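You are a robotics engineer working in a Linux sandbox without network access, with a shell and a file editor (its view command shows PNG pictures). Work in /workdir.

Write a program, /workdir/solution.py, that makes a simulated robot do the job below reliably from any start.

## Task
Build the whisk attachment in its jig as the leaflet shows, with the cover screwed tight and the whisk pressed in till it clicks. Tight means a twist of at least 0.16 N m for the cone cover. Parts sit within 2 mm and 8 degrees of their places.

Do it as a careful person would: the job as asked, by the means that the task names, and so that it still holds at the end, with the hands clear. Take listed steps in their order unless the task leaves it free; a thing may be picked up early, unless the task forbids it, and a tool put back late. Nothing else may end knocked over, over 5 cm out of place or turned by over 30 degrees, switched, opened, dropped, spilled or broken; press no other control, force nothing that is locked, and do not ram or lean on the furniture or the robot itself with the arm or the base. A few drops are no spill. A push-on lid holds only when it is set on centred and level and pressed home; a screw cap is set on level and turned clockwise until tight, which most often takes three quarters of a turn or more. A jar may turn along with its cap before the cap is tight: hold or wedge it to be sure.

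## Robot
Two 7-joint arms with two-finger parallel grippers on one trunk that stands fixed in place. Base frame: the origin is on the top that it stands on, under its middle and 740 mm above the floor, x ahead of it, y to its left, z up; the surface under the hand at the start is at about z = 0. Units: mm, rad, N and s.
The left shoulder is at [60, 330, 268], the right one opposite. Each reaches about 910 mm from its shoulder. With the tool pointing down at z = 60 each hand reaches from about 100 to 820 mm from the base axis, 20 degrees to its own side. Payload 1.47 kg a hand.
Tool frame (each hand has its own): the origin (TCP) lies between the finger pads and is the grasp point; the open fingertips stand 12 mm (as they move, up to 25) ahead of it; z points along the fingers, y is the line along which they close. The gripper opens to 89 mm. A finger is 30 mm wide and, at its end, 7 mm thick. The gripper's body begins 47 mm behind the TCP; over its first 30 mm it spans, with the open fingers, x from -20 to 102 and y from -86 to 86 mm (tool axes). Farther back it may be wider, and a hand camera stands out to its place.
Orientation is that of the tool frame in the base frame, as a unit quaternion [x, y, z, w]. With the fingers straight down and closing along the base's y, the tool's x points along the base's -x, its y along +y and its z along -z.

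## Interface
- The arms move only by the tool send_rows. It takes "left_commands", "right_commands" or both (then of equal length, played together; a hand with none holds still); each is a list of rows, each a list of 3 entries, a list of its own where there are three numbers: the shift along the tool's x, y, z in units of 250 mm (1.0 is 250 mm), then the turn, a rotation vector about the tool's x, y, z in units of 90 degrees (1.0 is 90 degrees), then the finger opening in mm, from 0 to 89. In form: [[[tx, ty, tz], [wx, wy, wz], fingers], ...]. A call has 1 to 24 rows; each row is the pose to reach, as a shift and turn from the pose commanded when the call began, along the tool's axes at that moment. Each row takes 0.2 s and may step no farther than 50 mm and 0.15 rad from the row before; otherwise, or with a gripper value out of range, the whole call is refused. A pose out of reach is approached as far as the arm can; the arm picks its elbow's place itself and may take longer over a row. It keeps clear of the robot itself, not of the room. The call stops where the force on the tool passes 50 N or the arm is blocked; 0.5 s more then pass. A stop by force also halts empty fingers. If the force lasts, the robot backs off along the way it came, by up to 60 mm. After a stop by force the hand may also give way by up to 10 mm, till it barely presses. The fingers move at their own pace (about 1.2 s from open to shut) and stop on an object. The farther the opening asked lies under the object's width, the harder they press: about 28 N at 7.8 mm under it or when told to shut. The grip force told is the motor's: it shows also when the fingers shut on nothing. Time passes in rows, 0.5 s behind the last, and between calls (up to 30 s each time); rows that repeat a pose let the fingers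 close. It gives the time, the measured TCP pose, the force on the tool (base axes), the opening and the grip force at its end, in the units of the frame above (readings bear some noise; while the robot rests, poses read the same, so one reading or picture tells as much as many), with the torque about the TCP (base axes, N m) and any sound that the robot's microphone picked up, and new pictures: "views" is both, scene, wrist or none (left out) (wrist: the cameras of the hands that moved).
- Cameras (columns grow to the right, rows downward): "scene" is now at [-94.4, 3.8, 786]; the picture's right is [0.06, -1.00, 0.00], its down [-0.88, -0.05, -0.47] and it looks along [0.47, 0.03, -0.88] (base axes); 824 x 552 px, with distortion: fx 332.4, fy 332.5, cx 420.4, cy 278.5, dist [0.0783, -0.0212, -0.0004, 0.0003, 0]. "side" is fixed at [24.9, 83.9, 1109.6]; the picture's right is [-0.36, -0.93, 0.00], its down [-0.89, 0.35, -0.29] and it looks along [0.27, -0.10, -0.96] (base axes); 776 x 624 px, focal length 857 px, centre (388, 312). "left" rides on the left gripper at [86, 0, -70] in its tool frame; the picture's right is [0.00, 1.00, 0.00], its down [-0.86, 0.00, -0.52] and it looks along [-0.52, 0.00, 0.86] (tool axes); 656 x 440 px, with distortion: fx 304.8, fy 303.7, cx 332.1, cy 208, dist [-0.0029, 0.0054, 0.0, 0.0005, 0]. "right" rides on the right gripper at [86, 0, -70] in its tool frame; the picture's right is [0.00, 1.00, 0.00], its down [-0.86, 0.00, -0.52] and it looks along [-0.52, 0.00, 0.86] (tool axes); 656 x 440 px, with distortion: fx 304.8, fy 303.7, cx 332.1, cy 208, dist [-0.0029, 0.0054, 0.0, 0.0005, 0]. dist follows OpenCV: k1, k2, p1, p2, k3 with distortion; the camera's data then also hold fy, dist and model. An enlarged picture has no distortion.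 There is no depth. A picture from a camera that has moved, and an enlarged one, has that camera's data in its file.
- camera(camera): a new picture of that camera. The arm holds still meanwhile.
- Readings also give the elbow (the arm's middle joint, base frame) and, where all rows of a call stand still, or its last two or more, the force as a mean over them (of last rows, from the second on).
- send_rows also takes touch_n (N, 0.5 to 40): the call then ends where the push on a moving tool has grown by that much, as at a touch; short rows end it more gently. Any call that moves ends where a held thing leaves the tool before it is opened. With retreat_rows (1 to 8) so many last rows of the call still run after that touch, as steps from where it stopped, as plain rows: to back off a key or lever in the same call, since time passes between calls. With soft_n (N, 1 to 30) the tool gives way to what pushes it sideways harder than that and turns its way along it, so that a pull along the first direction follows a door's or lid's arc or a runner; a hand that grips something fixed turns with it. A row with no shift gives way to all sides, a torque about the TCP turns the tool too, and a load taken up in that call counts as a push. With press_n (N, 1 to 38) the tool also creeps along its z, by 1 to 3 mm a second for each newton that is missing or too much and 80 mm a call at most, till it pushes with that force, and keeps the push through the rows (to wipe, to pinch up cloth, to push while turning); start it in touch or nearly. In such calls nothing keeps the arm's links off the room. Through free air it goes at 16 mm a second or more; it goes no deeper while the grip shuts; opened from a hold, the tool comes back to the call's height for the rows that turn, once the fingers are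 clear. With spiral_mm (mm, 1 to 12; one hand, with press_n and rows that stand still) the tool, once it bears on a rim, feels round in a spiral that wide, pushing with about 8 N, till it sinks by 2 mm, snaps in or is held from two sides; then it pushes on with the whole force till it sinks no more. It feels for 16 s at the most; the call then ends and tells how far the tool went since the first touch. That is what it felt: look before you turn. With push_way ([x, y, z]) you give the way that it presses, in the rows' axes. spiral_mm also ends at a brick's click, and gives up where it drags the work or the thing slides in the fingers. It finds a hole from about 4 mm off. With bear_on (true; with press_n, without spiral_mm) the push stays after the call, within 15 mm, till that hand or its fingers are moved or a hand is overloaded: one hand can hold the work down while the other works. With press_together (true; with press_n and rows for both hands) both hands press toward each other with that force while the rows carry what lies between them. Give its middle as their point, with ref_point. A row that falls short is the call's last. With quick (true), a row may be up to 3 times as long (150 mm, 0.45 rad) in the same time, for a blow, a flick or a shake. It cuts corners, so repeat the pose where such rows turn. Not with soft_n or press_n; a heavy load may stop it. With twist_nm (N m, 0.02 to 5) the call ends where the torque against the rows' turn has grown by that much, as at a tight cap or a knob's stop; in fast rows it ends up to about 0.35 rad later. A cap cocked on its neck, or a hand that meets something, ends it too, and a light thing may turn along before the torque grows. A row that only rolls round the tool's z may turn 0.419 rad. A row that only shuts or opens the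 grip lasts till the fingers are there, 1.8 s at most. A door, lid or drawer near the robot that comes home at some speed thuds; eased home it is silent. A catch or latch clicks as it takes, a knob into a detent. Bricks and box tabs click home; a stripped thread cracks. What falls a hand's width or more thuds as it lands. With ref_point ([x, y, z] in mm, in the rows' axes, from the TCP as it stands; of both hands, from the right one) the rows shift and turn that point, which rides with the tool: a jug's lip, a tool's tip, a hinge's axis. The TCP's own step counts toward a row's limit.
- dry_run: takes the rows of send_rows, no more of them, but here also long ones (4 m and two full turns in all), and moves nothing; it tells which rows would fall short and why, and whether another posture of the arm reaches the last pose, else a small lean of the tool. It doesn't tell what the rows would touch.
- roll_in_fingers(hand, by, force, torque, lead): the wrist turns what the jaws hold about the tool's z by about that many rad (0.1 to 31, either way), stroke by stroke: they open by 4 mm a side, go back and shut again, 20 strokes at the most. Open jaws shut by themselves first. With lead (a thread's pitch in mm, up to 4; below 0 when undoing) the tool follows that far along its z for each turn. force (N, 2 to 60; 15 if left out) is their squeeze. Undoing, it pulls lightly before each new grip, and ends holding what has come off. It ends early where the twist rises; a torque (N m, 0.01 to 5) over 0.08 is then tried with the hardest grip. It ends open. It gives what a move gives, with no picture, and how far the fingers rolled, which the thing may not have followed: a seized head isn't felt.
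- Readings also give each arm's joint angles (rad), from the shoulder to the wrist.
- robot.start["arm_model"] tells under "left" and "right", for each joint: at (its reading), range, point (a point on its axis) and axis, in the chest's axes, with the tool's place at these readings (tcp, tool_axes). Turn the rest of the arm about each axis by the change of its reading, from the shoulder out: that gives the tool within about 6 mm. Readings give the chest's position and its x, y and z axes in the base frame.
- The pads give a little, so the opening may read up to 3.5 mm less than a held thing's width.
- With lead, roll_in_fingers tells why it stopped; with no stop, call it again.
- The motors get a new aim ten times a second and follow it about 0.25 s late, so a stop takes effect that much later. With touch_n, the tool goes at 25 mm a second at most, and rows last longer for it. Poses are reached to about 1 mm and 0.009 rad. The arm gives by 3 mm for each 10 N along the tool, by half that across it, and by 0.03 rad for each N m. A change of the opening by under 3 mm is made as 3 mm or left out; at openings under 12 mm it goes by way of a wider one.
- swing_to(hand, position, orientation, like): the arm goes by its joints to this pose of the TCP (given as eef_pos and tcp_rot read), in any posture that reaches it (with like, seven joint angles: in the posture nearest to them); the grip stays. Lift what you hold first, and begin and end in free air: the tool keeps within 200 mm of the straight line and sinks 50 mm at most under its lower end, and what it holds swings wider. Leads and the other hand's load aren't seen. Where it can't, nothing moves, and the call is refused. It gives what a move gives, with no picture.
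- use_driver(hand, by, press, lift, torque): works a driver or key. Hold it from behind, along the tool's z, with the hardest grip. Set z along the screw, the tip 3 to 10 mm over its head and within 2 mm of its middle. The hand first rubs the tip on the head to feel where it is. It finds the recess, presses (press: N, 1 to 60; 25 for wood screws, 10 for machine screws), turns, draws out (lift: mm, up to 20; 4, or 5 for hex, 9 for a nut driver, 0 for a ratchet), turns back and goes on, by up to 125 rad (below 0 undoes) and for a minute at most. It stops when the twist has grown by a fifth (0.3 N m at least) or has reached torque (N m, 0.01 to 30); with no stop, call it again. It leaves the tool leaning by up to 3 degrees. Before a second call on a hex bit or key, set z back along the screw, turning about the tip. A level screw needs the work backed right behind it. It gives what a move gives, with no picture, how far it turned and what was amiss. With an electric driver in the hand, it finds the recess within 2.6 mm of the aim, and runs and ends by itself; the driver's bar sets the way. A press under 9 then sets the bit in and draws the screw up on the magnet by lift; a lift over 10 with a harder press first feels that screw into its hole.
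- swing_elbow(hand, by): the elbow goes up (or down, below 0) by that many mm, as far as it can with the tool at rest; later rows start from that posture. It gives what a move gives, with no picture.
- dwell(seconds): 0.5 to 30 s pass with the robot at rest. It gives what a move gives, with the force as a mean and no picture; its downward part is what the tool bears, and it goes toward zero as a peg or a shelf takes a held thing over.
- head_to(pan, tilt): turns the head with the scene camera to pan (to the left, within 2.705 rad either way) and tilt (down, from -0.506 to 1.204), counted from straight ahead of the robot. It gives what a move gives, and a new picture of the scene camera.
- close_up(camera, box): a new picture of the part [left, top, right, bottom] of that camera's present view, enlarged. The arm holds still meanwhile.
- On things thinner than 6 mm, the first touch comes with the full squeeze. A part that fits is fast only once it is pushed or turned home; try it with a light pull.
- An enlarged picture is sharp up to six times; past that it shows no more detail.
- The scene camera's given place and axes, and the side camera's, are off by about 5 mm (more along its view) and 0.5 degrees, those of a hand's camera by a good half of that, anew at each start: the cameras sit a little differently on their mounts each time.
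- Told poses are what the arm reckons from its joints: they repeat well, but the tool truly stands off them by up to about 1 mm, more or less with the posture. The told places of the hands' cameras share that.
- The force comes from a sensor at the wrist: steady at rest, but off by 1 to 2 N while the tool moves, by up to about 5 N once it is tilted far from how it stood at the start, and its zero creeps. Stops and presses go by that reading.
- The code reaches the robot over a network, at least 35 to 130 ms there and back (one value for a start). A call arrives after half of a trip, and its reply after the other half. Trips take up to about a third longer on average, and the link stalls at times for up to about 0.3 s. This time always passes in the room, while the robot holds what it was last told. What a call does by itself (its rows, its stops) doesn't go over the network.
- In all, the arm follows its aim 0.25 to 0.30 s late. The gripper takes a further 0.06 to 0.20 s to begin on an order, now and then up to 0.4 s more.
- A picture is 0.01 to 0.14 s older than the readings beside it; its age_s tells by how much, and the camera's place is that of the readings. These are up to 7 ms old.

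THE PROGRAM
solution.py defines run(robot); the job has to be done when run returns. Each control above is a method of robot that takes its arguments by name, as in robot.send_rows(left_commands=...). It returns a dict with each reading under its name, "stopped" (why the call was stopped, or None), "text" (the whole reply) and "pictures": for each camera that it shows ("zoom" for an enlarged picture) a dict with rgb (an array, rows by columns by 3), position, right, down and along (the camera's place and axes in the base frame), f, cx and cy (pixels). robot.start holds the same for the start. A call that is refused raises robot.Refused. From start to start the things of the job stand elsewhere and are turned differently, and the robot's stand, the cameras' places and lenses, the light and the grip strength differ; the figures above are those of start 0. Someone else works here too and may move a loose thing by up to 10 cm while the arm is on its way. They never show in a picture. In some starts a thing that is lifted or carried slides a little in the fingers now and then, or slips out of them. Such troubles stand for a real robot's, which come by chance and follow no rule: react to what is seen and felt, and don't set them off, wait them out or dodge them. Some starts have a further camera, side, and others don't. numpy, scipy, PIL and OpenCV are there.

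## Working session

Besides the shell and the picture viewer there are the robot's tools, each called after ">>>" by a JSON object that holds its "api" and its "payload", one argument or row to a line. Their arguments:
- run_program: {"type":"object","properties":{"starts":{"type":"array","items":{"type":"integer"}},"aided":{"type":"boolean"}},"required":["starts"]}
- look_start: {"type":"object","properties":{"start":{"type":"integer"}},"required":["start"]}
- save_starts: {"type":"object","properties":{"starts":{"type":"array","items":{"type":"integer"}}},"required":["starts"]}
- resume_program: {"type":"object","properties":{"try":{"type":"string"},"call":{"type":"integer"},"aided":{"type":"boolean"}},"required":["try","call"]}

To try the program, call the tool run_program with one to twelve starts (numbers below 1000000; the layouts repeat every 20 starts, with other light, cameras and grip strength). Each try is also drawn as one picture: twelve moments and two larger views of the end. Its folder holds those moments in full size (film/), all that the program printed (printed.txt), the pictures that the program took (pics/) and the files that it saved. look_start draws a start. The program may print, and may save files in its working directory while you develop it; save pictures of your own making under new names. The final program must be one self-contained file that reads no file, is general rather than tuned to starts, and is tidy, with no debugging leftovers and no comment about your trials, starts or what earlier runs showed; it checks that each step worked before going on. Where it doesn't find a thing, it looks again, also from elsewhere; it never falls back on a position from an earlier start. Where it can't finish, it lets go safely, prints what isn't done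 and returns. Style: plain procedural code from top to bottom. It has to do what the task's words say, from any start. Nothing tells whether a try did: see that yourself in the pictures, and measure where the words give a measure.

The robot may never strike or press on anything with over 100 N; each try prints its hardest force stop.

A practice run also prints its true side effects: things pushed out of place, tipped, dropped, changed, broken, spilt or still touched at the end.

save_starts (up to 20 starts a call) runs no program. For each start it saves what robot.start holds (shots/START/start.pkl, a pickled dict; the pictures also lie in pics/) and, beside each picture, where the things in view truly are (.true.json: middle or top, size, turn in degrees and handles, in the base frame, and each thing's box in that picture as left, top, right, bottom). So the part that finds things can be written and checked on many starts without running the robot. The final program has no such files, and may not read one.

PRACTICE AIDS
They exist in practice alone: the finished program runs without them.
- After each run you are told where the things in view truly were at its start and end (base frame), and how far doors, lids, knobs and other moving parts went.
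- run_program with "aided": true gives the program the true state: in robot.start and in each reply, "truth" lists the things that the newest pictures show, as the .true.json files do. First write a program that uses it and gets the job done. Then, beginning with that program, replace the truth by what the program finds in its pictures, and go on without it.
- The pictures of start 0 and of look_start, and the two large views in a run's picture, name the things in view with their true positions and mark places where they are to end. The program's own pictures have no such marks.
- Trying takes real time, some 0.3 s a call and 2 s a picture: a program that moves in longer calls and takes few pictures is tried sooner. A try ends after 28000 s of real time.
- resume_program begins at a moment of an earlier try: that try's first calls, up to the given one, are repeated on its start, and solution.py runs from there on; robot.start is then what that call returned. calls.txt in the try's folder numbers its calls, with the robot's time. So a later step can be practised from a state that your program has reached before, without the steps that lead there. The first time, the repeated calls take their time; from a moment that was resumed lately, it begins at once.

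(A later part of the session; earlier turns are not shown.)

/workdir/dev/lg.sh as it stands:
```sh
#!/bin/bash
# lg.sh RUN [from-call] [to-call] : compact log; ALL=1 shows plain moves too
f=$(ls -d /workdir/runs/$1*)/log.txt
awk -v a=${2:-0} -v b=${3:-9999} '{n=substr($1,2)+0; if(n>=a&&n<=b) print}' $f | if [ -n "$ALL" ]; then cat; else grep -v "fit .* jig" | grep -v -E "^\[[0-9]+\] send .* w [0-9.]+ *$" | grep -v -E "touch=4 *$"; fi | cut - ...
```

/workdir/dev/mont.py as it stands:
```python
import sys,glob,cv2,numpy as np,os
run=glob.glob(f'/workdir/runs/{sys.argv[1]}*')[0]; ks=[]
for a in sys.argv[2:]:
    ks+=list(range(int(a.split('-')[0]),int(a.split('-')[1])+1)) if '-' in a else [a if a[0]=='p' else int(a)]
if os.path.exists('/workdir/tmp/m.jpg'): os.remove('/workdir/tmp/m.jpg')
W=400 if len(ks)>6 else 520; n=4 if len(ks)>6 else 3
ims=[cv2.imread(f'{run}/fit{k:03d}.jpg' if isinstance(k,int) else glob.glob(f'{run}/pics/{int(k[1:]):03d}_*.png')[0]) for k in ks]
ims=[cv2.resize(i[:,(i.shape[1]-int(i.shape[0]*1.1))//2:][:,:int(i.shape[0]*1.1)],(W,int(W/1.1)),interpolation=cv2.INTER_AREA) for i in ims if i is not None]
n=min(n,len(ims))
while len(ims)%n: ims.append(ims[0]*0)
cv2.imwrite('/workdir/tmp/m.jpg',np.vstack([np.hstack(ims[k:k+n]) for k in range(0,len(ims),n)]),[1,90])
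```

View /workdir/tmp/m.jpg

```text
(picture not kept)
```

```bash
cd /workdir && W=200 dev/lg.sh 049_start223 115 305 | grep -v "swin\|head"
```

```text
[115]   fit 33 sun pinion 279.7 0.2 17.8 y2.2 t0.4 s 1.0
[115] MARK 3 fitted
[115] >> take carrier
[117]   srch 34 carrier 271.3 -147.4 -0.0 y56.5 t0.1 s 1.23
[120] >> line_up right 0
[122]   fit 35 carrier 311.5 -11.4 59.0 y54.8 t0.4 s 0.91
[122]   fit 36 carrier 311.5 -11.4 59.0 y54.8 t0.4 s 0.91
[123]   fit 37 bush 279.5 0.2 24.0 y5.7 t0.0 s 0.89
[125] send r 218.8 280.0 -0.4 57.6 y-18.6 l0.1 F -0.1 0.1 0.2 T 0.01 q 0.4 0.1 0.5 2.5 -0.1 0.5 -1.8 g 27.6 w 35.5 touch=7 
[130]   fit 38 carrier 278.8 0.8 29.2 y55.5 t0.3 s 0.9
[130]   fit 39 carrier 278.8 0.8 29.2 y55.5 t0.3 s 0.9
[130] MARK 4 fitted
[130] >> take planet
[135]   srch 40 planet 199.8 41.5 0.1 y6.5 t0.0 s 2.02
[138] >> line_up left 0
[139] send l 241.3 321.6 20.5 94.2 y15.1 l-0.2 F -0.2 0.1 0.1 T 0.0 q 0.7 0.0 0.1 2.5 -0.0 0.7 -2.0 g 22.8 w 0.0  stopped in row 8 (left hand): the held thing left the tool; the commanded pose is now 
[139] TROUBLE the planet slipped out of the fingers
[139] MARK trouble
[139] >> survey
[151] NOTED 34s whisk 386 446 T83; cover 98 53; spindle 255 153; ring gear 290 234; bearing 136 -261; planet 336 118; seal 376 295; planet 215 -173; spacer 380 -15; planet 405 406 T91 MISSING []
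[151] >> take planet
[153]   srch 41 planet 335.5 119.1 0.1 y11.6 t0.0 s 2.02
[156] >> line_up left 0
[158]   fit 42 planet 319.6 23.3 63.6 y14.5 t2.2 s 0.91
[159]   fit 43 sun pinion 279.9 2.9 17.6 y1.9 t0.0 s 0.98
[159]   fit 44 carrier 279.5 2.7 29.0 y55.7 t0.1 s 0.9
[159]   fit 45 carrier 279.5 2.7 29.0 y55.7 t0.1 s 0.91
[161] send l 300.5 287.3 13.0 73.5 y9.9 l-0.5 F 0.2 -0.5 0.0 T 0.01 q 0.3 0.0 0.7 2.5 -0.0 0.6 -2.0 g 27.5 w 12.7 touch=7 
[166]   fit 46 planet 287.9 12.7 36.6 y12.5 t0.3 s 0.93
[166] MARK 5 fitted
[166] >> take planet
[168] dry every row is in reach
[170]   srch 47 planet 214.3 -174.1 0.0 y16.1 t0.0 s 1.94
[173] >> line_up right 0
[175]   fit 48 planet 279.9 -29.1 63.6 y-24.8 t0.5 s 0.93
[176]   fit 49 sun pinion 279.3 0.8 17.7 y1.5 t0.0 s 0.89
[176]   fit 50 carrier 279.7 0.8 29.2 y55.0 t0.0 s 0.86
[176]   fit 51 carrier 279.7 0.8 29.2 y55.0 t0.1 s 0.87
[178] send r 325.7 266.4 2.2 72.8 y-68.8 l-0.1 F -0.2 -0.1 0.2 T 0.01 q 0.1 0.0 1.0 2.5 -0.1 0.6 -0.9 g 28.0 w 12.7 touch=7 
[183]   fit 52 planet 266.5 1.9 36.8 y-27.2 t0.1 s 0.93
[183] MARK 6 fitted
[183] >> take planet
[186] dry every row is in reach
[188]   srchw 386.5 444.1 23.2 y-69.0 t90.8 1.12
[188]   fit 53 whisk 386.7 443.6 23.1 y-69.0 t90.7 s 0.51
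[191] >> put_down left
[193] dry every row is in reach
[195] send l 351.3 503.5 339.1 33.0 y111.7 l31.2 F 0.1 -0.4 0.7 T -0.03 q -0.3 0.3 0.1 2.4 1.0 0.6 -2.2 g 27.5 w 43.1 touch=3 stopped in row 10 (left hand): TOUCH
[198] MARK 6 fitted
[198] >> take planet
[199] dry every row is in reach
[201]   srch 54 planet 414.5 397.1 -0.0 y15.0 t0.0 s -0.14
[201]   srch 55 planet 365.2 415.9 2.2 y28.9 t16.7 s -1.0
[201]   srch 56 planet 407.5 420.6 5.8 y-45.1 t48.7 s -0.05
[201]   srch 57 planet 420.6 437.8 7.7 y112.4 t90.0 s -1.0
[201]   fit 58 planet 385.2 414.3 7.9 y124.2 t91.1 s 0.03
[201] TROUBLE the planet isn't where it was seen
[201] MARK trouble
[201] >> survey
[213] NOTED 29s whisk 459 452 T83; cover 98 53; spindle 255 153; ring gear 290 234; bearing 136 -261; seal 376 295; spacer 380 -15; planet 424 70 T53 MISSING []
[213] >> take planet
[214] dry every row is in reach
[217]   srch 59 planet 417.6 71.6 -0.0 y22.1 t0.0 s 0.51
[217]   srch 60 planet 432.1 71.2 3.3 y6.0 t24.7 s 0.37
[217]   srch 61 planet 446.6 74.3 5.7 y-2.5 t47.6 s 0.81
[217]   srch 62 planet 419.9 71.4 7.7 y0.9 t88.9 s 0.91
[218] dry every row is in reach
[220]   srch 63 planet 418.0 71.3 -0.0 y26.2 t0.0 s 0.77
[220]   srch 64 planet 429.4 71.4 3.3 y-12.2 t25.8 s 0.36
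[220]   srch 65 planet 419.5 72.3 6.1 y-16.2 t52.2 s 0.54
[220]   srch 66 planet 430.1 71.6 8.3 y-177.5 t93.4 s 0.82
[220]   fit 67 planet 420.4 72.4 4.9 y-17.0 t50.3 s 0.39
[220]   fit 68 planet 420.9 72.4 4.4 y-16.9 t50.3 s 0.38
[220]   fit 69 planet 418.0 71.4 -1.6 y26.6 t7.1 s 0.69
[220]   fit 70 planet 417.7 71.4 -1.4 y26.5 t7.6 s 0.71
[220]   fit 71 planet 431.1 71.1 6.7 y178.9 t90.0 s 0.86
[220]   fit 72 planet 431.1 71.1 6.7 y178.9 t89.9 s 0.87
[222]   srch 73 planet 418.0 70.9 -0.0 y24.3 t0.0 s 0.42
[222]   srch 74 planet 423.0 80.7 4.0 y25.1 t31.6 s 0.34
[222]   srch 75 planet 424.6 71.0 5.9 y-11.5 t49.9 s 0.77
[222]   srch 76 planet 438.8 80.8 9.4 y114.3 t100.3 s -0.03
[222]   fit 77 planet 422.2 81.3 5.3 y5.5 t34.0 s 0.23
[222]   fit 78 planet 421.5 81.6 6.3 y2.6 t35.5 s 0.25
[222]   fit 79 planet 417.8 70.5 -0.3 y24.2 t3.1 s 0.4
[222]   fit 80 planet 417.5 70.5 0.1 y24.3 t3.4 s 0.37
[222]   fit 81 planet 424.4 70.8 4.5 y-0.7 t49.7 s 0.61
[222]   fit 82 planet 424.8 70.8 4.1 y-0.7 t49.6 s 0.62
[222]   fit 83 planet 418.4 71.0 -1.4 y25.4 t8.2 s 0.41
[223] dry every row is in reach
[225]   srch 84 planet 417.7 71.7 0.0 y16.4 t0.0 s 0.51
[225]   srch 85 planet 431.5 70.4 3.2 y-1.9 t24.7 s 0.32
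[225]   srch 86 planet 446.6 75.1 5.6 y-2.1 t46.5 s 0.76
[225]   srch 87 planet 419.9 71.4 7.6 y-0.4 t86.6 s 0.93
[225] TROUBLE the fingers have no room at the planet
[225] MARK trouble
[225] >> survey
[238] NOTED 33s whisk 459 452 T83; cover 98 53; spindle 255 153; ring gear 290 234; bearing 136 -261; seal 376 295; spacer 380 -15; planet 424 70 T54 MISSING []
[238] >> take planet
[239] dry every row is in reach
[241]   srch 88 planet 417.8 71.4 -0.0 y25.7 t0.0 s 0.66
[241]   srch 89 planet 432.7 70.8 4.0 y2.2 t30.4 s 0.37
[241]   srch 90 planet 442.9 94.5 5.8 y19.8 t48.7 s -1.0
[241]   srch 91 planet 429.8 71.4 7.6 y-178.6 t88.9 s 0.85
[241]   fit 92 planet 430.7 71.0 6.3 y-0.7 t40.4 s 0.45
[241]   fit 93 planet 430.7 71.0 6.3 y-1.2 t40.7 s 0.44
[241]   fit 94 planet 417.5 71.1 -1.8 y24.6 t9.3 s 0.72
[241]   fit 95 planet 417.6 71.0 -1.9 y24.4 t9.7 s 0.78
[241]   fit 96 planet 430.8 71.0 6.6 y179.0 t90.0 s 0.84
[241]   fit 97 planet 430.8 71.0 6.6 y179.0 t90.0 s 0.85
[243]   srch 98 planet 418.0 71.2 -0.0 y20.5 t0.0 s 0.4
[243]   srch 99 planet 422.8 58.5 3.8 y7.0 t29.3 s 0.33
[243]   srch 100 planet 426.6 61.0 6.4 y121.1 t56.8 s 0.47
[243]   srch 101 planet 438.3 61.5 7.9 y-98.7 t91.1 s -0.33
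[243]   fit 102 planet 423.0 59.7 4.0 y6.6 t29.7 s 0.29
[243]   fit 103 planet 421.8 59.9 5.2 y8.3 t30.1 s 0.27
[243]   fit 104 planet 419.1 71.7 -1.7 y22.2 t3.2 s 0.42
[243]   fit 105 planet 419.3 71.9 -2.3 y22.8 t4.8 s 0.39
[243]   fit 106 planet 428.2 60.7 3.9 y119.9 t57.4 s 0.34
[243]   fit 107 planet 429.0 60.2 3.1 y117.8 t59.7 s 0.3
[243]   fit 108 planet 417.6 71.3 -2.1 y25.6 t14.7 s 0.33
[243] TROUBLE the planet isn't where it was seen
[243] MARK trouble
[243] >> survey
[255] NOTED 30s whisk 459 452 T83; cover 98 53; spindle 255 153; ring gear 290 234; bearing 136 -261; seal 376 295; spacer 380 -15 MISSING ['planet']
[255] >> look_in_place planet
[257]   fit 109 planet 287.4 -11.7 35.7 y-110.4 t0.3 s 0.27
[257]   fit 110 planet 285.5 -11.1 40.2 y-103.3 t0.1 s 0.3
[257]   srch 111 planet 279.6 0.8 36.3 y0.0 t0.0 s -4.41
[257]   srch 112 planet 272.9 -13.9 39.1 y-49.9 t21.2 s -1.28
[257]   srch 113 planet 282.1 -4.4 42.7 y-17.3 t55.6 s -0.09
[257]   srch 114 planet 289.2 0.3 44.0 y-110.7 t90.0 s -0.26
[259]   fit 115 planet 285.9 -13.3 35.6 y-113.7 t0.3 s 0.31
[259]   fit 116 planet 285.4 -11.5 40.0 y-114.0 t0.3 s 0.33
[259]   srch 117 planet 285.8 -13.1 36.3 y5.0 t0.0 s -2.41
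[259]   srch 118 planet 258.1 -10.7 38.4 y83.9 t15.5 s -1.0
[259]   srch 119 planet 279.0 -4.8 42.7 y-90.0 t55.6 s -0.93
[259]   srch 120 planet 285.2 -8.8 44.0 y-163.0 t87.7 s -0.96
[259] >> look_closely planet
[261]   srch 121 planet 238.1 -58.3 0.0 y6.2 t0.0 s 0.03
[261]   srch 122 planet 230.8 -30.7 0.0 y5.0 t0.0 s 0.07
[261]   srch 123 planet 217.9 -12.1 0.0 y0.0 t0.0 s -1.0
[261]   srch 124 planet 241.9 -49.1 8.0 y2.2 t0.0 s 0.17
[261]   srch 125 planet 238.9 -20.5 8.0 y13.4 t0.0 s 0.71
[261]   srch 126 planet 238.9 -20.5 8.0 y13.4 t0.0 s 0.71
[261]   srch 127 planet 286.9 -59.7 8.0 y15.0 t0.0 s -0.0
[261]   srch 128 planet 284.2 -29.5 8.0 y25.0 t0.0 s -0.36
[261]   srch 129 planet 266.9 2.1 36.6 y2.8 t0.0 s 1.94
[261]   srch 130 planet 238.7 -54.6 4.0 y148.1 t31.6 s 0.38
[261]   srch 131 planet 242.6 -54.1 6.3 y164.1 t54.5 s 0.46
[261]   srch 132 planet 238.8 -46.6 7.6 y-39.5 t80.8 s 0.35
[261]   srch 133 planet 238.2 -23.0 2.1 y75.0 t15.5 s 0.29
[261]   srch 134 planet 236.1 -27.5 6.2 y9.7 t53.3 s 0.2
[261]   srch 135 planet 243.5 -27.9 7.6 y173.8 t83.1 s 0.53
[261]   srch 136 planet 233.7 -3.6 1.3 y52.7 t9.8 s 0.16
[261]   srch 137 planet 238.0 -1.3 5.9 y-69.2 t49.9 s 0.18
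[261]   srch 138 planet 230.0 -16.7 8.3 y-114.4 t93.4 s -0.08
[261]   srch 139 planet 240.8 -49.7 12.0 y-85.7 t31.6 s 0.29
[261]   srch 140 planet 239.9 -47.8 14.8 y-86.3 t61.4 s 0.67
[261]   srch 141 planet 243.4 -50.4 15.6 y-180.0 t83.1 s 0.82
[261]   srch 142 planet 241.9 -53.4 10.5 y120.4 t19.0 s 0.22
[261]   srch 143 planet 240.2 -47.9 14.8 y-83.1 t61.4 s 0.6
[261]   srch 144 planet 243.4 -50.4 15.6 y179.3 t83.1 s 0.84
[261]   srch 145 planet 242.7 -24.6 10.1 y4.0 t15.5 s 0.16
[261]   srch 146 planet 243.3 -25.7 14.7 y172.1 t60.2 s 0.3
[261]   srch 147 planet 241.7 -22.9 15.7 y-51.1 t84.3 s 0.33
[261]   srch 148 planet 249.6 -32.9 10.6 y-25.0 t20.1 s 0.12
[261]   srch 149 planet 252.7 -47.9 14.8 y-87.5 t61.4 s 0.27
[261]   srch 150 planet 247.7 -50.3 15.7 y-4.7 t88.9 s 0.34
[261]   srch 151 planet 242.6 -47.8 9.2 y-122.2 t8.6 s 0.26
[261]   srch 152 planet 277.2 -40.6 13.3 y82.0 t43.0 s 0.14
[261]   srch 153 planet 277.7 -43.0 16.3 y86.0 t93.4 s 0.34
[261]   srch 154 planet 268.0 1.0 37.9 y152.6 t9.8 s 1.95
[261]   srch 155 planet 269.1 -3.0 42.1 y118.1 t45.3 s 0.22
[261]   srch 156 planet 264.2 -9.3 44.3 y20.6 t87.7 s -2.29
[261]   fit 157 planet 238.8 -20.4 7.5 y13.5 t0.9 s 0.48
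[261]   fit 158 planet 238.7 -20.4 7.4 y13.5 t1.5 s 0.49
[261]   fit 159 planet 243.4 -50.6 15.4 y179.9 t86.3 s 0.64
[261]   fit 160 planet 243.4 -50.4 15.8 y180.0 t86.4 s 0.62
[261]   fit 161 planet 243.5 -50.0 16.9 y179.9 t86.4 s 0.62
[261]   fit 162 planet 243.5 -49.9 17.2 y179.9 t86.4 s 0.62
[262]   srch 163 planet 217.9 11.9 0.0 y0.0 t0.0 s -1.0
[262]   srch 164 planet 217.9 36.9 0.0 y0.0 t0.0 s -1.0
[262]   srch 165 planet 217.9 61.9 0.0 y0.0 t0.0 s -1.0
[262]   srch 166 planet 239.0 14.8 8.0 y44.0 t0.0 s 0.56
[262]   srch 167 planet 239.7 20.8 8.0 y20.0 t0.0 s -1.0
[262]   srch 168 planet 242.9 61.9 8.0 y0.0 t0.0 s -1.0
[262]   srch 169 planet 266.9 2.2 36.6 y2.7 t0.0 s 2.02
[262]   srch 170 planet 268.7 31.7 8.0 y25.0 t0.0 s -1.74
[262]   srch 171 planet 256.3 61.4 8.0 y10.0 t0.0 s 0.05
[262]   srch 172 planet 216.2 11.9 2.5 y0.0 t19.0 s -1.0
[262]   srch 173 planet 214.0 11.9 5.8 y0.0 t48.7 s -1.0
[262]   srch 174 planet 212.8 11.9 7.7 y0.0 t90.0 s -1.0
[262]   srch 175 planet 216.2 36.9 2.5 y0.0 t19.0 s -1.0
[262]   srch 176 planet 214.0 36.9 5.8 y0.0 t48.7 s -1.0
[262]   srch 177 planet 212.8 36.9 7.7 y0.0 t90.0 s -1.0
[262]   srch 178 planet 216.2 61.9 2.5 y0.0 t19.0 s -1.0
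[262]   srch 179 planet 214.0 61.9 5.8 y0.0 t48.7 s -1.0
[262]   srch 180 planet 212.8 61.9 7.7 y0.0 t90.0 s -1.0
[262]   srch 181 planet 240.6 -3.8 9.6 y-90.0 t12.1 s -0.33
[262]   srch 182 planet 236.9 32.8 14.4 y-22.3 t56.8 s -1.0
[262]   srch 183 planet 249.2 19.5 16.3 y147.4 t93.4 s 0.35
[262]   srch 184 planet 234.1 25.3 9.8 y100.4 t13.2 s -1.0
[262]   srch 185 planet 257.7 52.6 14.4 y-171.0 t56.8 s 0.28
[262]   srch 186 planet 230.8 24.6 16.9 y1.9 t96.9 s -1.0
[262]   srch 187 planet 241.2 61.9 10.5 y0.0 t19.0 s -1.0
[262]   srch 188 planet 239.0 61.9 13.8 y0.0 t48.7 s -1.0
[262]   srch 189 planet 237.8 61.9 15.7 y0.0 t90.0 s -1.0
[262]   srch 190 planet 286.3 12.9 37.8 y-47.3 t8.6 s 1.76
[262]   srch 191 planet 269.1 -2.5 41.1 y119.5 t36.1 s 0.42
[262]   srch 192 planet 274.9 12.3 44.5 y-133.1 t91.1 s -1.1
[262]   srch 193 planet 261.9 53.3 10.4 y-42.8 t17.8 s 0.14
[262]   srch 194 planet 268.0 53.8 14.0 y-23.1 t51.0 s 0.22
[262]   srch 195 planet 272.9 29.1 15.7 y17.6 t84.3 s 0.5
[262]   srch 196 planet 254.4 54.3 10.4 y-58.7 t17.8 s 0.18
[262]   srch 197 planet 269.6 53.8 13.0 y-29.8 t40.7 s 0.23
[262]   srch 198 planet 248.1 52.9 15.9 y-2.3 t91.1 s 0.43
[262]   fit 199 planet 248.1 52.9 15.6 y-6.8 t90.7 s 0.23
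[262]   fit 200 planet 248.0 52.7 15.4 y-5.2 t90.3 s 0.22
[262]   fit 201 planet 272.9 28.9 14.7 y16.7 t81.8 s 0.5
[262]   fit 202 planet 273.0 28.9 14.3 y16.7 t81.8 s 0.47
[262]   fit 203 planet 239.0 14.8 7.4 y43.7 t0.0 s 0.47
[262]   fit 204 planet 239.0 14.8 6.7 y43.8 t0.2 s 0.46
[263]   srch 205 planet 310.6 -55.8 8.0 y9.5 t0.0 s 0.03
[263]   srch 206 planet 289.8 -32.4 8.0 y15.0 t0.0 s -0.97
[263]   srch 207 planet 280.0 1.1 36.6 y1.9 t0.0 s 1.13
[263]   srch 208 planet 316.0 -50.8 8.0 y15.1 t0.0 s 0.31
[263]   srch 209 planet 315.9 -50.7 8.0 y44.8 t0.0 s 0.32
[263]   srch 210 planet 298.0 -17.8 8.0 y20.0 t0.0 s -1.0
[263]   srch 211 planet 323.6 -56.8 0.0 y28.2 t0.0 s 0.16
[263]   srch 212 planet 324.8 -44.4 0.0 y10.0 t0.0 s 0.05
[263]   srch 213 planet 324.2 -13.7 0.0 y15.0 t0.0 s 0.05
[263]   srch 214 planet 313.6 -53.1 11.4 y92.9 t25.8 s 0.32
[263]   srch 215 planet 316.7 -47.5 14.5 y-100.4 t57.9 s 0.55
[263]   srch 216 planet 310.0 -50.4 16.7 y-1.9 t95.7 s 0.43
[263]   srch 217 planet 326.5 -15.2 10.4 y-104.6 t17.8 s 0.0
[263]   srch 218 planet 318.0 -50.2 13.4 y117.5 t44.2 s 0.38
[263]   srch 219 planet 278.8 -32.8 15.7 y-95.3 t84.3 s 0.36
[263]   srch 220 planet 282.0 -0.8 38.9 y150.9 t17.8 s 0.27
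[263]   srch 221 planet 279.2 -1.5 42.3 y142.1 t47.6 s 0.1
[263]   srch 222 planet 288.0 -1.0 44.3 y86.3 t88.9 s -0.4
[263]   srch 223 planet 319.0 -46.6 11.2 y-145.2 t24.7 s 0.37
[263]   srch 224 planet 313.5 -51.1 14.7 y11.8 t60.2 s 0.61
[263]   srch 225 planet 315.8 -54.4 17.6 y84.5 t101.5 s 0.62
[263]   srch 226 planet 318.4 -47.6 11.5 y-146.0 t27.0 s 0.36
[263]   srch 227 planet 316.8 -47.5 14.5 y-100.5 t57.9 s 0.55
[263]   srch 228 planet 315.7 -54.4 17.6 y83.5 t101.5 s 0.62
[263]   srch 229 planet 288.5 -18.7 11.1 y0.0 t23.5 s -1.0
[263]   srch 230 planet 314.0 -28.3 14.4 y4.6 t56.8 s 0.19
[263]   srch 231 planet 316.9 -29.5 17.1 y137.8 t98.0 s 0.2
[263]   srch 232 planet 317.6 -55.6 2.2 y77.2 t16.7 s 0.34
[263]   srch 233 planet 317.7 -65.2 6.1 y16.7 t52.2 s 0.23
[263]   srch 234 planet 333.5 -62.6 8.7 y76.9 t95.7 s 0.06
[263]   srch 235 planet 314.5 -39.9 2.6 y41.2 t20.1 s 0.08
[263]   srch 236 planet 321.2 -40.9 5.0 y-120.4 t40.7 s 0.41
[263]   srch 237 planet 322.7 -36.7 7.6 y-112.7 t83.1 s 0.35
[263]   srch 238 planet 337.7 -8.4 2.5 y-159.4 t19.0 s -0.09
[263]   srch 239 planet 334.8 -22.1 5.9 y-92.5 t49.9 s -0.01
[263]   srch 240 planet 363.2 -8.6 8.1 y31.9 t92.3 s -1.24
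[263]   fit 241 planet 314.1 -50.9 14.3 y-0.2 t68.7 s 0.57
[263]   fit 242 planet 314.1 -50.8 14.3 y-0.1 t68.8 s 0.61
[263]   fit 243 planet 315.8 -54.3 17.8 y84.3 t103.4 s 0.49
[263]   fit 244 planet 315.8 -54.4 17.7 y84.5 t103.4 s 0.5
[263]   fit 245 planet 315.8 -54.4 17.7 y84.6 t103.5 s 0.51
[263]   fit 246 planet 315.9 -54.4 17.5 y84.7 t103.6 s 0.49
[264]   srch 247 planet 285.4 11.9 46.9 y12.1 t0.0 s 1.78
< truncated lines 266-281 >
....5 t48.7 s 0.27
[264]   srch 264 planet 292.2 52.5 16.7 y-174.5 t95.7 s 0.18
[264]   srch 265 planet 306.9 15.5 10.6 y-142.1 t20.1 s -6.95
[264]   srch 266 planet 297.4 -3.2 13.8 y45.0 t48.7 s -1.0
[264]   srch 267 planet 303.9 0.6 15.7 y120.0 t90.0 s -1.0
[264]   srch 268 planet 319.6 46.9 11.9 y141.6 t30.4 s 0.12
[264]   srch 269 planet 314.4 52.2 14.7 y-6.7 t61.4 s 0.64
[264]   srch 270 planet 316.3 59.0 17.8 y-90.0 t102.6 s 0.72
[264]   srch 271 planet 314.3 54.5 10.6 y-58.9 t20.1 s 0.3
[264]   srch 272 planet 314.4 52.0 14.7 y-6.3 t61.4 s 0.62
[264]   srch 273 planet 316.8 47.6 15.7 y91.2 t88.9 s 0.41
[264]   srch 274 planet 336.8 7.2 2.6 y148.3 t20.1 s -0.19
[264]   srch 275 planet 366.7 -1.7 6.0 y-165.0 t51.0 s 0.0
[264]   srch 276 planet 370.1 1.6 8.9 y-144.4 t96.9 s -0.03
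[264]   srch 277 planet 311.4 36.3 1.8 y-114.6 t13.2 s 0.09
[264]   srch 278 planet 320.7 35.4 5.7 y-112.0 t47.6 s 0.17
[264]   srch 279 planet 318.6 27.4 7.9 y-59.2 t91.1 s 0.21
[264]   srch 280 planet 321.5 54.9 2.6 y-47.2 t20.1 s 0.22
[264]   srch 281 planet 317.3 53.5 6.8 y-3.6 t61.4 s 0.69
[264]   srch 282 planet 318.8 58.4 8.7 y-71.2 t95.7 s 0.43
[264]   fit 283 planet 314.7 52.4 13.4 y-0.1 t68.7 s 0.55
[264]   fit 284 planet 315.5 52.6 11.2 y-0.1 t68.8 s 0.57
[264]   fit 285 planet 317.2 53.5 6.7 y-0.1 t68.8 s 0.58
[264]   fit 286 planet 317.7 53.8 5.5 y-0.0 t68.9 s 0.58
[264]   fit 287 planet 316.2 58.9 18.2 y-90.0 t102.7 s 0.55
[264]   fit 288 planet 316.1 58.8 18.7 y-89.9 t102.7 s 0.55
[266]   srch 289 planet 240.5 -52.2 -0.0 y18.9 t0.0 s 0.27
[266]   srch 290 planet 235.6 -26.8 0.0 y15.2 t0.0 s 0.13
[266]   srch 291 planet 238.1 -3.1 0.0 y20.0 t0.0 s -0.21
[266]   srch 292 planet 242.5 -48.3 8.0 y38.5 t0.0 s 0.09
[266]   srch 293 planet 240.9 -19.9 8.0 y13.0 t0.0 s 0.6
[266]   srch 294 planet 240.9 -19.9 8.0 y42.9 t0.0 s 0.61
[266]   srch 295 planet 256.3 -59.4 8.0 y20.0 t0.0 s 0.0
[266]   srch 296 planet 268.9 -31.4 8.0 y0.0 t0.0 s -1.02
[266]   srch 297 planet 266.7 1.8 36.7 y2.7 t0.0 s 1.81
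[266]   srch 298 planet 237.4 -51.6 2.7 y-29.3 t20.1 s 0.35
[266]   srch 299 planet 239.5 -49.9 6.4 y-80.0 t55.6 s 0.52
[266]   srch 300 planet 235.5 -50.2 7.7 y-39.3 t88.9 s 0.34
[266]   srch 301 planet 243.0 -29.7 2.9 y130.8 t22.4 s 0.07
[266]   srch 302 planet 242.0 -42.8 6.8 y176.8 t61.4 s 0.5
[266]   srch 303 planet 235.5 -50.6 7.7 y146.8 t88.9 s 0.33
[266]   srch 304 planet 238.4 -9.6 2.1 y-26.9 t15.5 s -0.6
[266]   srch 305 planet 234.7 -2.5 5.3 y49.1 t43.0 s 0.11
[266]   srch 306 planet 238.9 -7.1 8.5 y-125.4 t94.6 s 0.14
[266]   srch 307 planet 240.4 -46.5 10.6 y-28.4 t20.1 s 0.3
[266]   srch 308 planet 242.4 -47.4 14.7 y-89.5 t61.4 s 0.68
[266]   srch 309 planet 246.6 -53.3 15.7 y153.8 t85.4 s 0.52
[266]   srch 310 planet 246.7 -51.8 11.5 y135.3 t27.0 s 0.19
[266]   srch 311 planet 242.4 -47.4 14.7 y-89.6 t61.4 s 0.68
[266]   srch 312 planet 245.8 -53.8 15.7 y143.8 t90.0 s 0.41
[266]   srch 313 planet 258.7 -4.1 10.5 y45.0 t19.0 s -1.0
[266]   srch 314 planet 255.6 -5.7 13.8 y45.0 t48.7 s -1.0
[266]   srch 315 planet 261.2 -10.8 15.7 y120.0 t90.0 s -1.0
[266]   srch 316 planet 256.3 -50.9 10.4 y-67.5 t17.8 s 0.01
[266]   srch 317 planet 256.9 -47.5 14.4 y-92.9 t56.8 s 0.33
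[266]   srch 318 planet 249.6 -49.2 17.1 y-5.6 t98.0 s 0.17
[266]   srch 319 planet 241.0 -45.7 10.8 y-51.8 t21.2 s 0.32
[266]   srch 320 planet 243.0 -47.3 14.7 y-89.8 t61.4 s 0.75
[266]   srch 321 planet 246.7 -53.1 15.7 y155.4 t83.1 s 0.6
[266]   srch 322 planet 267.4 3.6 37.8 y-88.1 t8.6 s 1.56
[266]   srch 323 planet 265.0 -4.0 42.5 y74.8 t49.9 s 0.36
[266]   srch 324 planet 266.2 -6.2 44.9 y113.0 t93.4 s 0.49
[266]   fit 325 planet 242.0 -47.9 13.5 y-90.3 t66.1 s 0.58
[266]   fit 326 planet 241.4 -49.0 11.1 y-90.2 t66.2 s 0.6
[266]   fit 327 planet 241.9 -48.1 13.0 y-90.3 t66.1 s 0.57
[266]   fit 328 planet 241.3 -49.2 10.6 y-90.3 t66.2 s 0.59
[266]   fit 329 planet 243.0 -47.0 15.6 y-90.3 t66.1 s 0.57
[266]   fit 330 planet 242.6 -47.5 14.5 y-90.2 t66.2 s 0.57
[267]   srch 331 planet 239.6 13.8 -0.0 y27.7 t0.0 s 0.07
[267]   srch 332 planet 231.3 25.3 0.0 y9.6 t0.0 s 0.21
[267]   srch 333 planet 235.6 56.4 0.0 y33.9 t0.0 s 0.21
[267]   srch 334 planet 240.8 3.9 8.0 y25.0 t0.0 s -0.04
[267]   srch 335 planet 242.6 52.0 8.0 y33.4 t0.0 s 0.17
[267]   srch 336 planet 242.6 52.0 8.0 y34.8 t0.0 s 0.15
[267]   srch 337 planet 266.7 1.8 36.6 y2.7 t0.0 s 1.9
[267]   srch 338 planet 278.8 20.6 8.0 y0.0 t0.0 s -1.0
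[267]   srch 339 planet 249.2 54.5 8.0 y5.0 t0.0 s -0.01
[267]   srch 340 planet 231.7 17.2 2.1 y103.3 t15.5 s 0.15
[267]   srch 341 planet 236.0 16.8 5.9 y46.2 t49.9 s 0.3
[267]   srch 342 planet 239.7 18.1 7.7 y-86.1 t90.0 s 0.16
[267]   srch 343 planet 234.2 21.0 2.8 y-2.3 t21.2 s 0.26
[267]   srch 344 planet 243.1 42.4 6.7 y178.4 t60.2 s 0.44
[267]   srch 345 planet 240.5 35.1 7.7 y89.4 t90.0 s 0.43
[267]   srch 346 planet 241.0 64.2 3.6 y-136.1 t28.1 s 0.17
[267]   srch 347 planet 238.5 62.2 5.6 y-141.7 t46.5 s 0.13
[267]   srch 348 planet 241.2 58.4 8.1 y-107.1 t92.3 s 0.48
[267]   srch 349 planet 241.3 -6.8 10.2 y-62.2 t16.7 s -0.58
[267]   srch 350 planet 245.4 27.5 14.6 y176.8 t60.2 s 0.41
[267]   srch 351 planet 242.7 24.8 15.7 y89.9 t88.9 s 0.5
[267]   srch 352 planet 242.2 53.7 11.4 y-159.7 t25.8 s 0.28
[267]   srch 353 planet 246.4 53.1 14.7 y-175.8 t60.2 s 0.47
[267]   srch 354 planet 243.1 60.0 17.4 y-91.0 t100.3 s 0.85
[267]   srch 355 planet 241.5 55.7 10.5 y53.2 t19.0 s 0.39
[267]   srch 356 planet 245.7 53.6 14.7 y-171.9 t61.4 s 0.53
[267]   srch 357 planet 242.9 49.9 15.6 y88.6 t79.7 s 0.85
[267]   srch 358 planet 266.8 4.4 38.6 y-88.6 t15.5 s 0.39
[267]   srch 359 planet 267.1 -3.4 41.1 y93.4 t36.1 s 0.54
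[267]   srch 360 planet 270.1 -10.7 45.3 y108.7 t95.7 s -0.11
[267]   srch 361 planet 241.3 34.4 10.5 y-15.8 t19.0 s 0.23
[267]   srch 362 planet 240.3 32.9 12.7 y-50.2 t37.3 s 0.25
[267]   srch 363 planet 278.8 35.8 15.9 y-15.9 t91.2 s 0.46
[267]   srch 364 planet 241.3 53.2 11.8 y78.7 t29.3 s 0.38
[267]   srch 365 planet 240.8 52.0 13.5 y57.6 t45.3 s 0.44
[267]   srch 366 planet 236.9 52.3 17.6 y4.3 t101.5 s 0.47
[267]   fit 367 planet 244.5 53.4 11.8 y179.8 t72.8 s 0.57
[267]   fit 368 planet 243.4 53.7 8.1 y179.7 t72.8 s 0.6
[267]   fit 369 planet 242.1 60.4 14.1 y-90.5 t97.8 s 0.6
[267]   fit 370 planet 241.8 60.6 13.0 y-90.4 t97.7 s 0.6
[267]   fit 371 planet 242.3 50.2 13.5 y89.6 t82.2 s 0.6
[267]   fit 372 planet 241.7 50.4 11.5 y89.6 t82.2 s 0.61
[268]   srch 373 planet 312.0 -54.9 8.0 y8.5 t0.0 s 0.14
[268]   srch 374 planet 284.0 -15.2 8.0 y20.0 t0.0 s -1.0
[268]   srch 375 planet 279.9 0.8 36.6 y31.9 t0.0 s 1.16
[268]   srch 376 planet 317.4 -50.6 8.0 y29.5 t0.0 s 0.05
[268]   srch 377 planet 315.6 -49.7 8.0 y24.4 t0.0 s 0.07
[268]   srch 378 planet 298.5 -12.1 8.0 y5.0 t0.0 s -1.0
[268]   srch 379 planet 325.1 -58.7 0.0 y20.0 t0.0 s 0.04
[268]   srch 380 planet 329.5 -42.5 0.0 y20.0 t0.0 s 0.0
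[268]   srch 381 planet 329.5 -17.7 0.0 y20.0 t0.0 s -0.01
[268]   srch 382 planet 313.7 -52.9 11.3 y-165.0 t25.8 s 0.15
[268]   srch 383 planet 304.1 -47.6 14.4 y-87.4 t56.8 s 0.32
[268]   srch 384 planet 301.2 -50.0 15.7 y1.9 t85.4 s 0.37
[268]   srch 385 planet 292.0 -16.8 10.5 y-90.0 t19.0 s -1.0
[268]   srch 386 planet 303.8 -48.9 13.8 y83.1 t48.7 s 0.1
[268]   srch 387 planet 288.1 -32.4 15.7 y-167.1 t85.4 s 0.39
[268]   srch 388 planet 277.5 -22.8 39.8 y172.9 t24.7 s -0.15
[268]   srch 389 planet 301.2 4.1 41.8 y102.5 t43.0 s -0.29
[268]   srch 390 planet 278.8 1.7 44.3 y-10.2 t90.0 s 0.31
[268]   srch 391 planet 320.3 -46.5 10.2 y-112.1 t16.7 s 0.14
[268]   srch 392 planet 318.8 -47.5 14.7 y-91.1 t61.4 s 0.78
[268]   srch 393 planet 311.5 -50.1 15.7 y2.5 t87.7 s 0.5
[268]   srch 394 planet 313.2 -51.5 11.8 y78.1 t29.3 s 0.18
[268]   srch 395 planet 318.3 -47.7 14.7 y-90.4 t60.2 s 0.72
[268]   srch 396 planet 325.9 -51.4 17.2 y179.3 t99.1 s 0.6
[268]   srch 397 planet 316.5 -37.0 12.0 y26.6 t31.6 s 0.0
[268]   srch 398 planet 315.3 -38.2 14.7 y1.1 t61.4 s 0.21
[268]   srch 399 planet 311.2 -19.9 15.9 y-31.9 t91.1 s 0.15
[268]   srch 400 planet 330.2 -57.8 1.8 y-166.9 t13.2 s 0.06
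[268]   srch 401 planet 328.6 -51.3 6.8 y-93.7 t61.4 s 0.31
[268]   srch 402 planet 316.7 -54.0 7.6 y5.1 t82.0 s 0.79
[268]   srch 403 planet 324.1 -49.1 2.8 y117.6 t21.2 s 0.25
[268]   srch 404 planet 333.4 -47.9 6.3 y82.4 t54.5 s 0.08
[268]   srch 405 planet 332.0 -54.8 7.7 y73.1 t84.3 s 0.02
[268]   srch 406 planet 325.1 -20.0 2.5 y129.8 t19.0 s 0.08
[268]   srch 407 planet 310.6 -35.4 5.1 y58.6 t41.9 s 0.22
[268]   srch 408 planet 328.6 4.7 7.7 y24.3 t86.6 s -1.0
[268]   fit 409 planet 318.1 -46.6 16.6 y-90.0 t66.0 s 0.61
[268]   fit 410 planet 318.0 -46.2 17.4 y-89.9 t66.0 s 0.63
[268]   fit 411 planet 318.8 -47.5 14.6 y-89.8 t66.0 s 0.6
[268]   fit 412 planet 318.8 -47.0 15.5 y-89.7 t66.0 s 0.57
[268]   fit 413 planet 317.0 -54.6 6.9 y-0.4 t81.9 s 0.6
[268]   fit 414 planet 317.0 -54.7 7.0 y-0.4 t81.8 s 0.64
[269]   srch 415 planet 288.2 12.7 46.9 y11.8 t0.0 s 1.65
[269]   srch 416 planet 269.4 32.0 8.0 y10.0 t0.0 s -1.19
[269]   srch 417 planet 291.9 61.9 8.0 y0.0 t0.0 s -1.0
[269]   srch 418 planet 299.9 5.7 8.0 y15.0 t0.0 s -1.0
[269]   srch 419 planet 297.1 34.5 8.0 y15.0 t0.0 s -0.99
[269]   srch 420 planet 316.9 61.9 8.0 y0.0 t0.0 s -1.0
[269]   srch 421 planet 329.5 9.1 0.0 y20.0 t0.0 s -0.01
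[269]   srch 422 planet 341.9 36.9 0.0 y0.0 t0.0 s -1.0
[269]   srch 423 planet 341.9 61.9 0.0 y0.0 t0.0 s -1.0
[269]   srch 424 planet 288.4 9.6 49.4 y102.9 t19.0 s 0.43
[269]   srch 425 planet 277.5 18.4 52.4 y2.6 t45.3 s -0.59
[269]   srch 426 planet 281.0 2.0 55.8 y56.8 t96.9 s 0.32
[269]   srch 427 planet 271.1 28.9 10.2 y-112.4 t16.7 s -2.48
[269]   srch 428 planet 284.1 41.4 14.0 y-112.6 t51.0 s 0.06
[269]   srch 429 planet 288.3 31.4 15.7 y164.3 t88.8 s 0.44
[269]   srch 430 planet 290.2 61.9 10.5 y0.0 t19.0 s -1.0
[269]   srch 431 planet 288.0 61.9 13.8 y0.0 t48.7 s -1.0
[269]   srch 432 planet 286.8 61.9 15.7 y0.0 t90.0 s -1.0
[269]   srch 433 planet 318.9 -3.2 10.6 y-97.0 t20.1 s -0.99
[269]   srch 434 planet 328.3 12.6 12.9 y-150.0 t39.6 s 0.05
[269]   srch 435 planet 298.6 -0.1 15.7 y120.0 t90.0 s -1.0
[269]   srch 436 planet 288.3 30.5 10.6 y-176.2 t20.1 s -0.8
[269]   srch 437 planet 291.9 29.8 13.0 y177.4 t40.7 s -0.67
[269]   srch 438 planet 297.6 25.9 15.7 y166.8 t87.7 s -2.87
[269]   srch 439 planet 315.2 61.9 10.5 y0.0 t19.0 s -1.0
[269]   srch 440 planet 313.0 61.9 13.8 y0.0 t48.7 s -1.0
[269]   srch 441 planet 311.8 61.9 15.7 y0.0 t90.0 s -1.0
[269]   srch 442 planet 333.5 20.1 2.9 y72.9 t22.4 s -0.1
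[269]   srch 443 planet 330.7 15.8 6.0 y62.6 t51.0 s -0.08
[269]   srch 444 planet 331.1 14.9 7.6 y65.7 t79.7 s -0.06
[269]   srch 445 planet 340.2 36.9 2.5 y0.0 t19.0 s -1.0
[269]   srch 446 planet 338.0 36.9 5.8 y0.0 t48.7 s -1.0
[269]   srch 447 planet 336.8 36.9 7.7 y0.0 t90.0 s -1.0
[269]   srch 448 planet 340.2 61.9 2.5 y0.0 t19.0 s -1.0
[269]   srch 449 planet 338.0 61.9 5.8 y0.0 t48.7 s -1.0
[269]   srch 450 planet 336.8 61.9 7.7 y0.0 t90.0 s -1.0
[269]   fit 451 planet 329.1 12.9 12.8 y-147.6 t43.5 s 0.16
[269]   fit 452 planet 329.7 12.8 12.5 y-145.9 t44.7 s 0.14
[269]   fit 453 planet 283.3 41.6 14.1 y-103.3 t51.9 s 0.15
[269]   fit 454 planet 283.3 41.8 14.1 y-102.9 t53.8 s 0.15
[269]   fit 455 planet 288.2 30.9 16.5 y164.8 t87.6 s 0.46
[269]   fit 456 planet 288.2 30.9 16.4 y165.1 t87.5 s 0.46
[269] MARK 6 fitted
[269] >> take planet
[270] dry every row is in reach
[272]   srch 457 planet 241.4 62.2 8.0 y36.5 t0.0 s 0.12
[272]   srch 458 planet 240.5 60.2 12.0 y-56.4 t31.6 s 0.45
[272]   srch 459 planet 241.3 69.8 13.7 y-87.0 t47.6 s 0.68
[272]   srch 460 planet 243.9 61.1 15.6 y177.1 t80.8 s 1.03
[272]   fit 461 planet 240.7 58.8 11.4 y-89.7 t32.6 s 0.39
[272]   fit 462 planet 240.6 56.4 9.8 y-89.7 t32.6 s 0.41
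[272]   fit 463 planet 241.0 66.9 11.5 y-89.9 t38.5 s 0.53
[272]   fit 464 planet 240.7 65.5 10.3 y-89.9 t38.4 s 0.53
[272]   fit 465 planet 243.8 61.6 15.9 y179.5 t81.4 s 0.53
[272]   fit 466 planet 243.9 62.7 16.6 y179.5 t81.3 s 0.56
[275] dry every row is in reach
[278]   srch 467 planet 236.4 54.6 8.0 y20.5 t0.0 s 0.18
[278]   srch 468 planet 240.9 55.7 10.2 y-15.5 t16.7 s 0.17
[278]   srch 469 planet 227.8 56.1 14.3 y-0.2 t54.5 s 0.78
[278]   srch 470 planet 235.2 62.9 15.9 y-89.6 t91.1 s 0.89
[278]   fit 471 planet 235.8 54.5 7.7 y21.2 t1.3 s 0.21
[278]   fit 472 planet 236.1 54.1 7.3 y20.7 t1.8 s 0.19
[278]   fit 473 planet 229.4 55.8 12.3 y1.6 t54.3 s 0.38
[278]   fit 474 planet 231.4 55.7 9.9 y0.8 t54.4 s 0.36
[278]   fit 475 planet 234.7 63.0 17.1 y-89.8 t87.4 s 0.55
[278]   fit 476 planet 234.3 63.0 17.7 y-89.8 t87.4 s 0.55
[280] dry every row is in reach
[283]   srch 477 planet 240.3 60.4 8.0 y3.5 t0.0 s 0.19
[283]   srch 478 planet 239.6 56.8 11.7 y-84.9 t29.3 s 0.31
[283]   srch 479 planet 239.7 68.2 13.4 y-89.5 t45.3 s 0.74
[283]   srch 480 planet 242.8 60.4 15.7 y179.8 t88.9 s 0.78
[283]   fit 481 planet 239.5 57.8 12.7 y-90.1 t37.2 s 0.42
[283]   fit 482 planet 239.5 57.7 12.6 y-90.1 t37.2 s 0.44
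[283]   fit 483 planet 239.7 66.2 11.5 y-90.4 t43.3 s 0.55
[283]   fit 484 planet 239.6 64.9 10.3 y-90.3 t43.3 s 0.57
[283]   fit 485 planet 242.3 63.8 19.8 y179.6 t89.2 s 0.62
[283]   fit 486 planet 242.4 66.9 22.7 y179.5 t89.1 s 0.6
[283]   fit 487 planet 239.4 57.4 14.7 y90.2 t88.3 s 0.24
[284] dry every row is in reach
[286]   srch 488 planet 242.9 74.4 5.0 y0.0 t0.0 s -0.26
[286]   srch 489 planet 240.0 56.3 8.9 y-53.2 t30.4 s 0.51
[286]   srch 490 planet 240.3 65.4 10.3 y-86.2 t43.0 s 0.78
[286]   srch 491 planet 243.5 56.7 12.7 y179.6 t83.2 s 0.99
[286]   fit 492 planet 240.2 54.9 8.4 y-48.1 t31.1 s 0.44
[286]   fit 493 planet 240.2 53.8 7.7 y-46.8 t31.1 s 0.45
[286]   fit 494 planet 240.1 62.4 7.8 y-89.8 t36.5 s 0.52
[286]   fit 495 planet 240.0 60.6 6.5 y-89.8 t36.5 s 0.55
[286]   fit 496 planet 243.2 57.0 13.2 y177.7 t86.3 s 0.44
[286]   fit 497 planet 243.2 56.5 12.9 y178.2 t87.0 s 0.44
[286] TROUBLE the fingers have no room at the planet
[286] MARK trouble
[286] >> survey
[299] NOTED 30s whisk 459 452 T83; cover 98 53; spindle 255 153; ring gear 290 234; bearing 136 -261; seal 376 295; spacer 380 -15; planet 240 -51 T82 MISSING []
[299] >> take planet
[302]   srch 498 planet 235.0 -59.7 -0.0 y48.8 t0.0 s 0.13
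[302]   srch 499 planet 238.5 -53.7 2.6 y-137.3 t20.1 s 0.25
[302]   srch 500 planet 244.1 -54.9 6.8 y177.4 t61.4 s 0.47
[302]   srch 501 planet 240.4 -61.1 7.7 y89.6 t88.8 s 0.71
[302]   fit 502 planet 238.7 -53.1 2.6 y-145.6 t22.3 s 0.24
[302]   fit 503 planet 238.6 -52.9 1.5 y-146.7 t22.6 s 0.24
[302]   fit 504 planet 244.0 -55.0 6.6 y176.4 t63.7 s 0.24
[302]   fit 505 planet 243.7 -55.0 6.6 y178.8 t64.3 s 0.26
[302]   fit 506 planet 240.6 -61.7 8.7 y89.7 t82.6 s 0.55
[302]   fit 507 planet 240.7 -61.7 9.3 y89.7 t82.6 s 0.56
[302]   fit 508 planet 240.8 -51.2 7.5 y-88.9 t82.3 s 0.31
[302] TROUBLE no hand reaches the planet
[302] MARK trouble
```

```bash
cd /workdir && python dev/mont.py 049_start223 62 72 75 87 97 100 141 357 460 470 491 501
```

```text
(no output)
```

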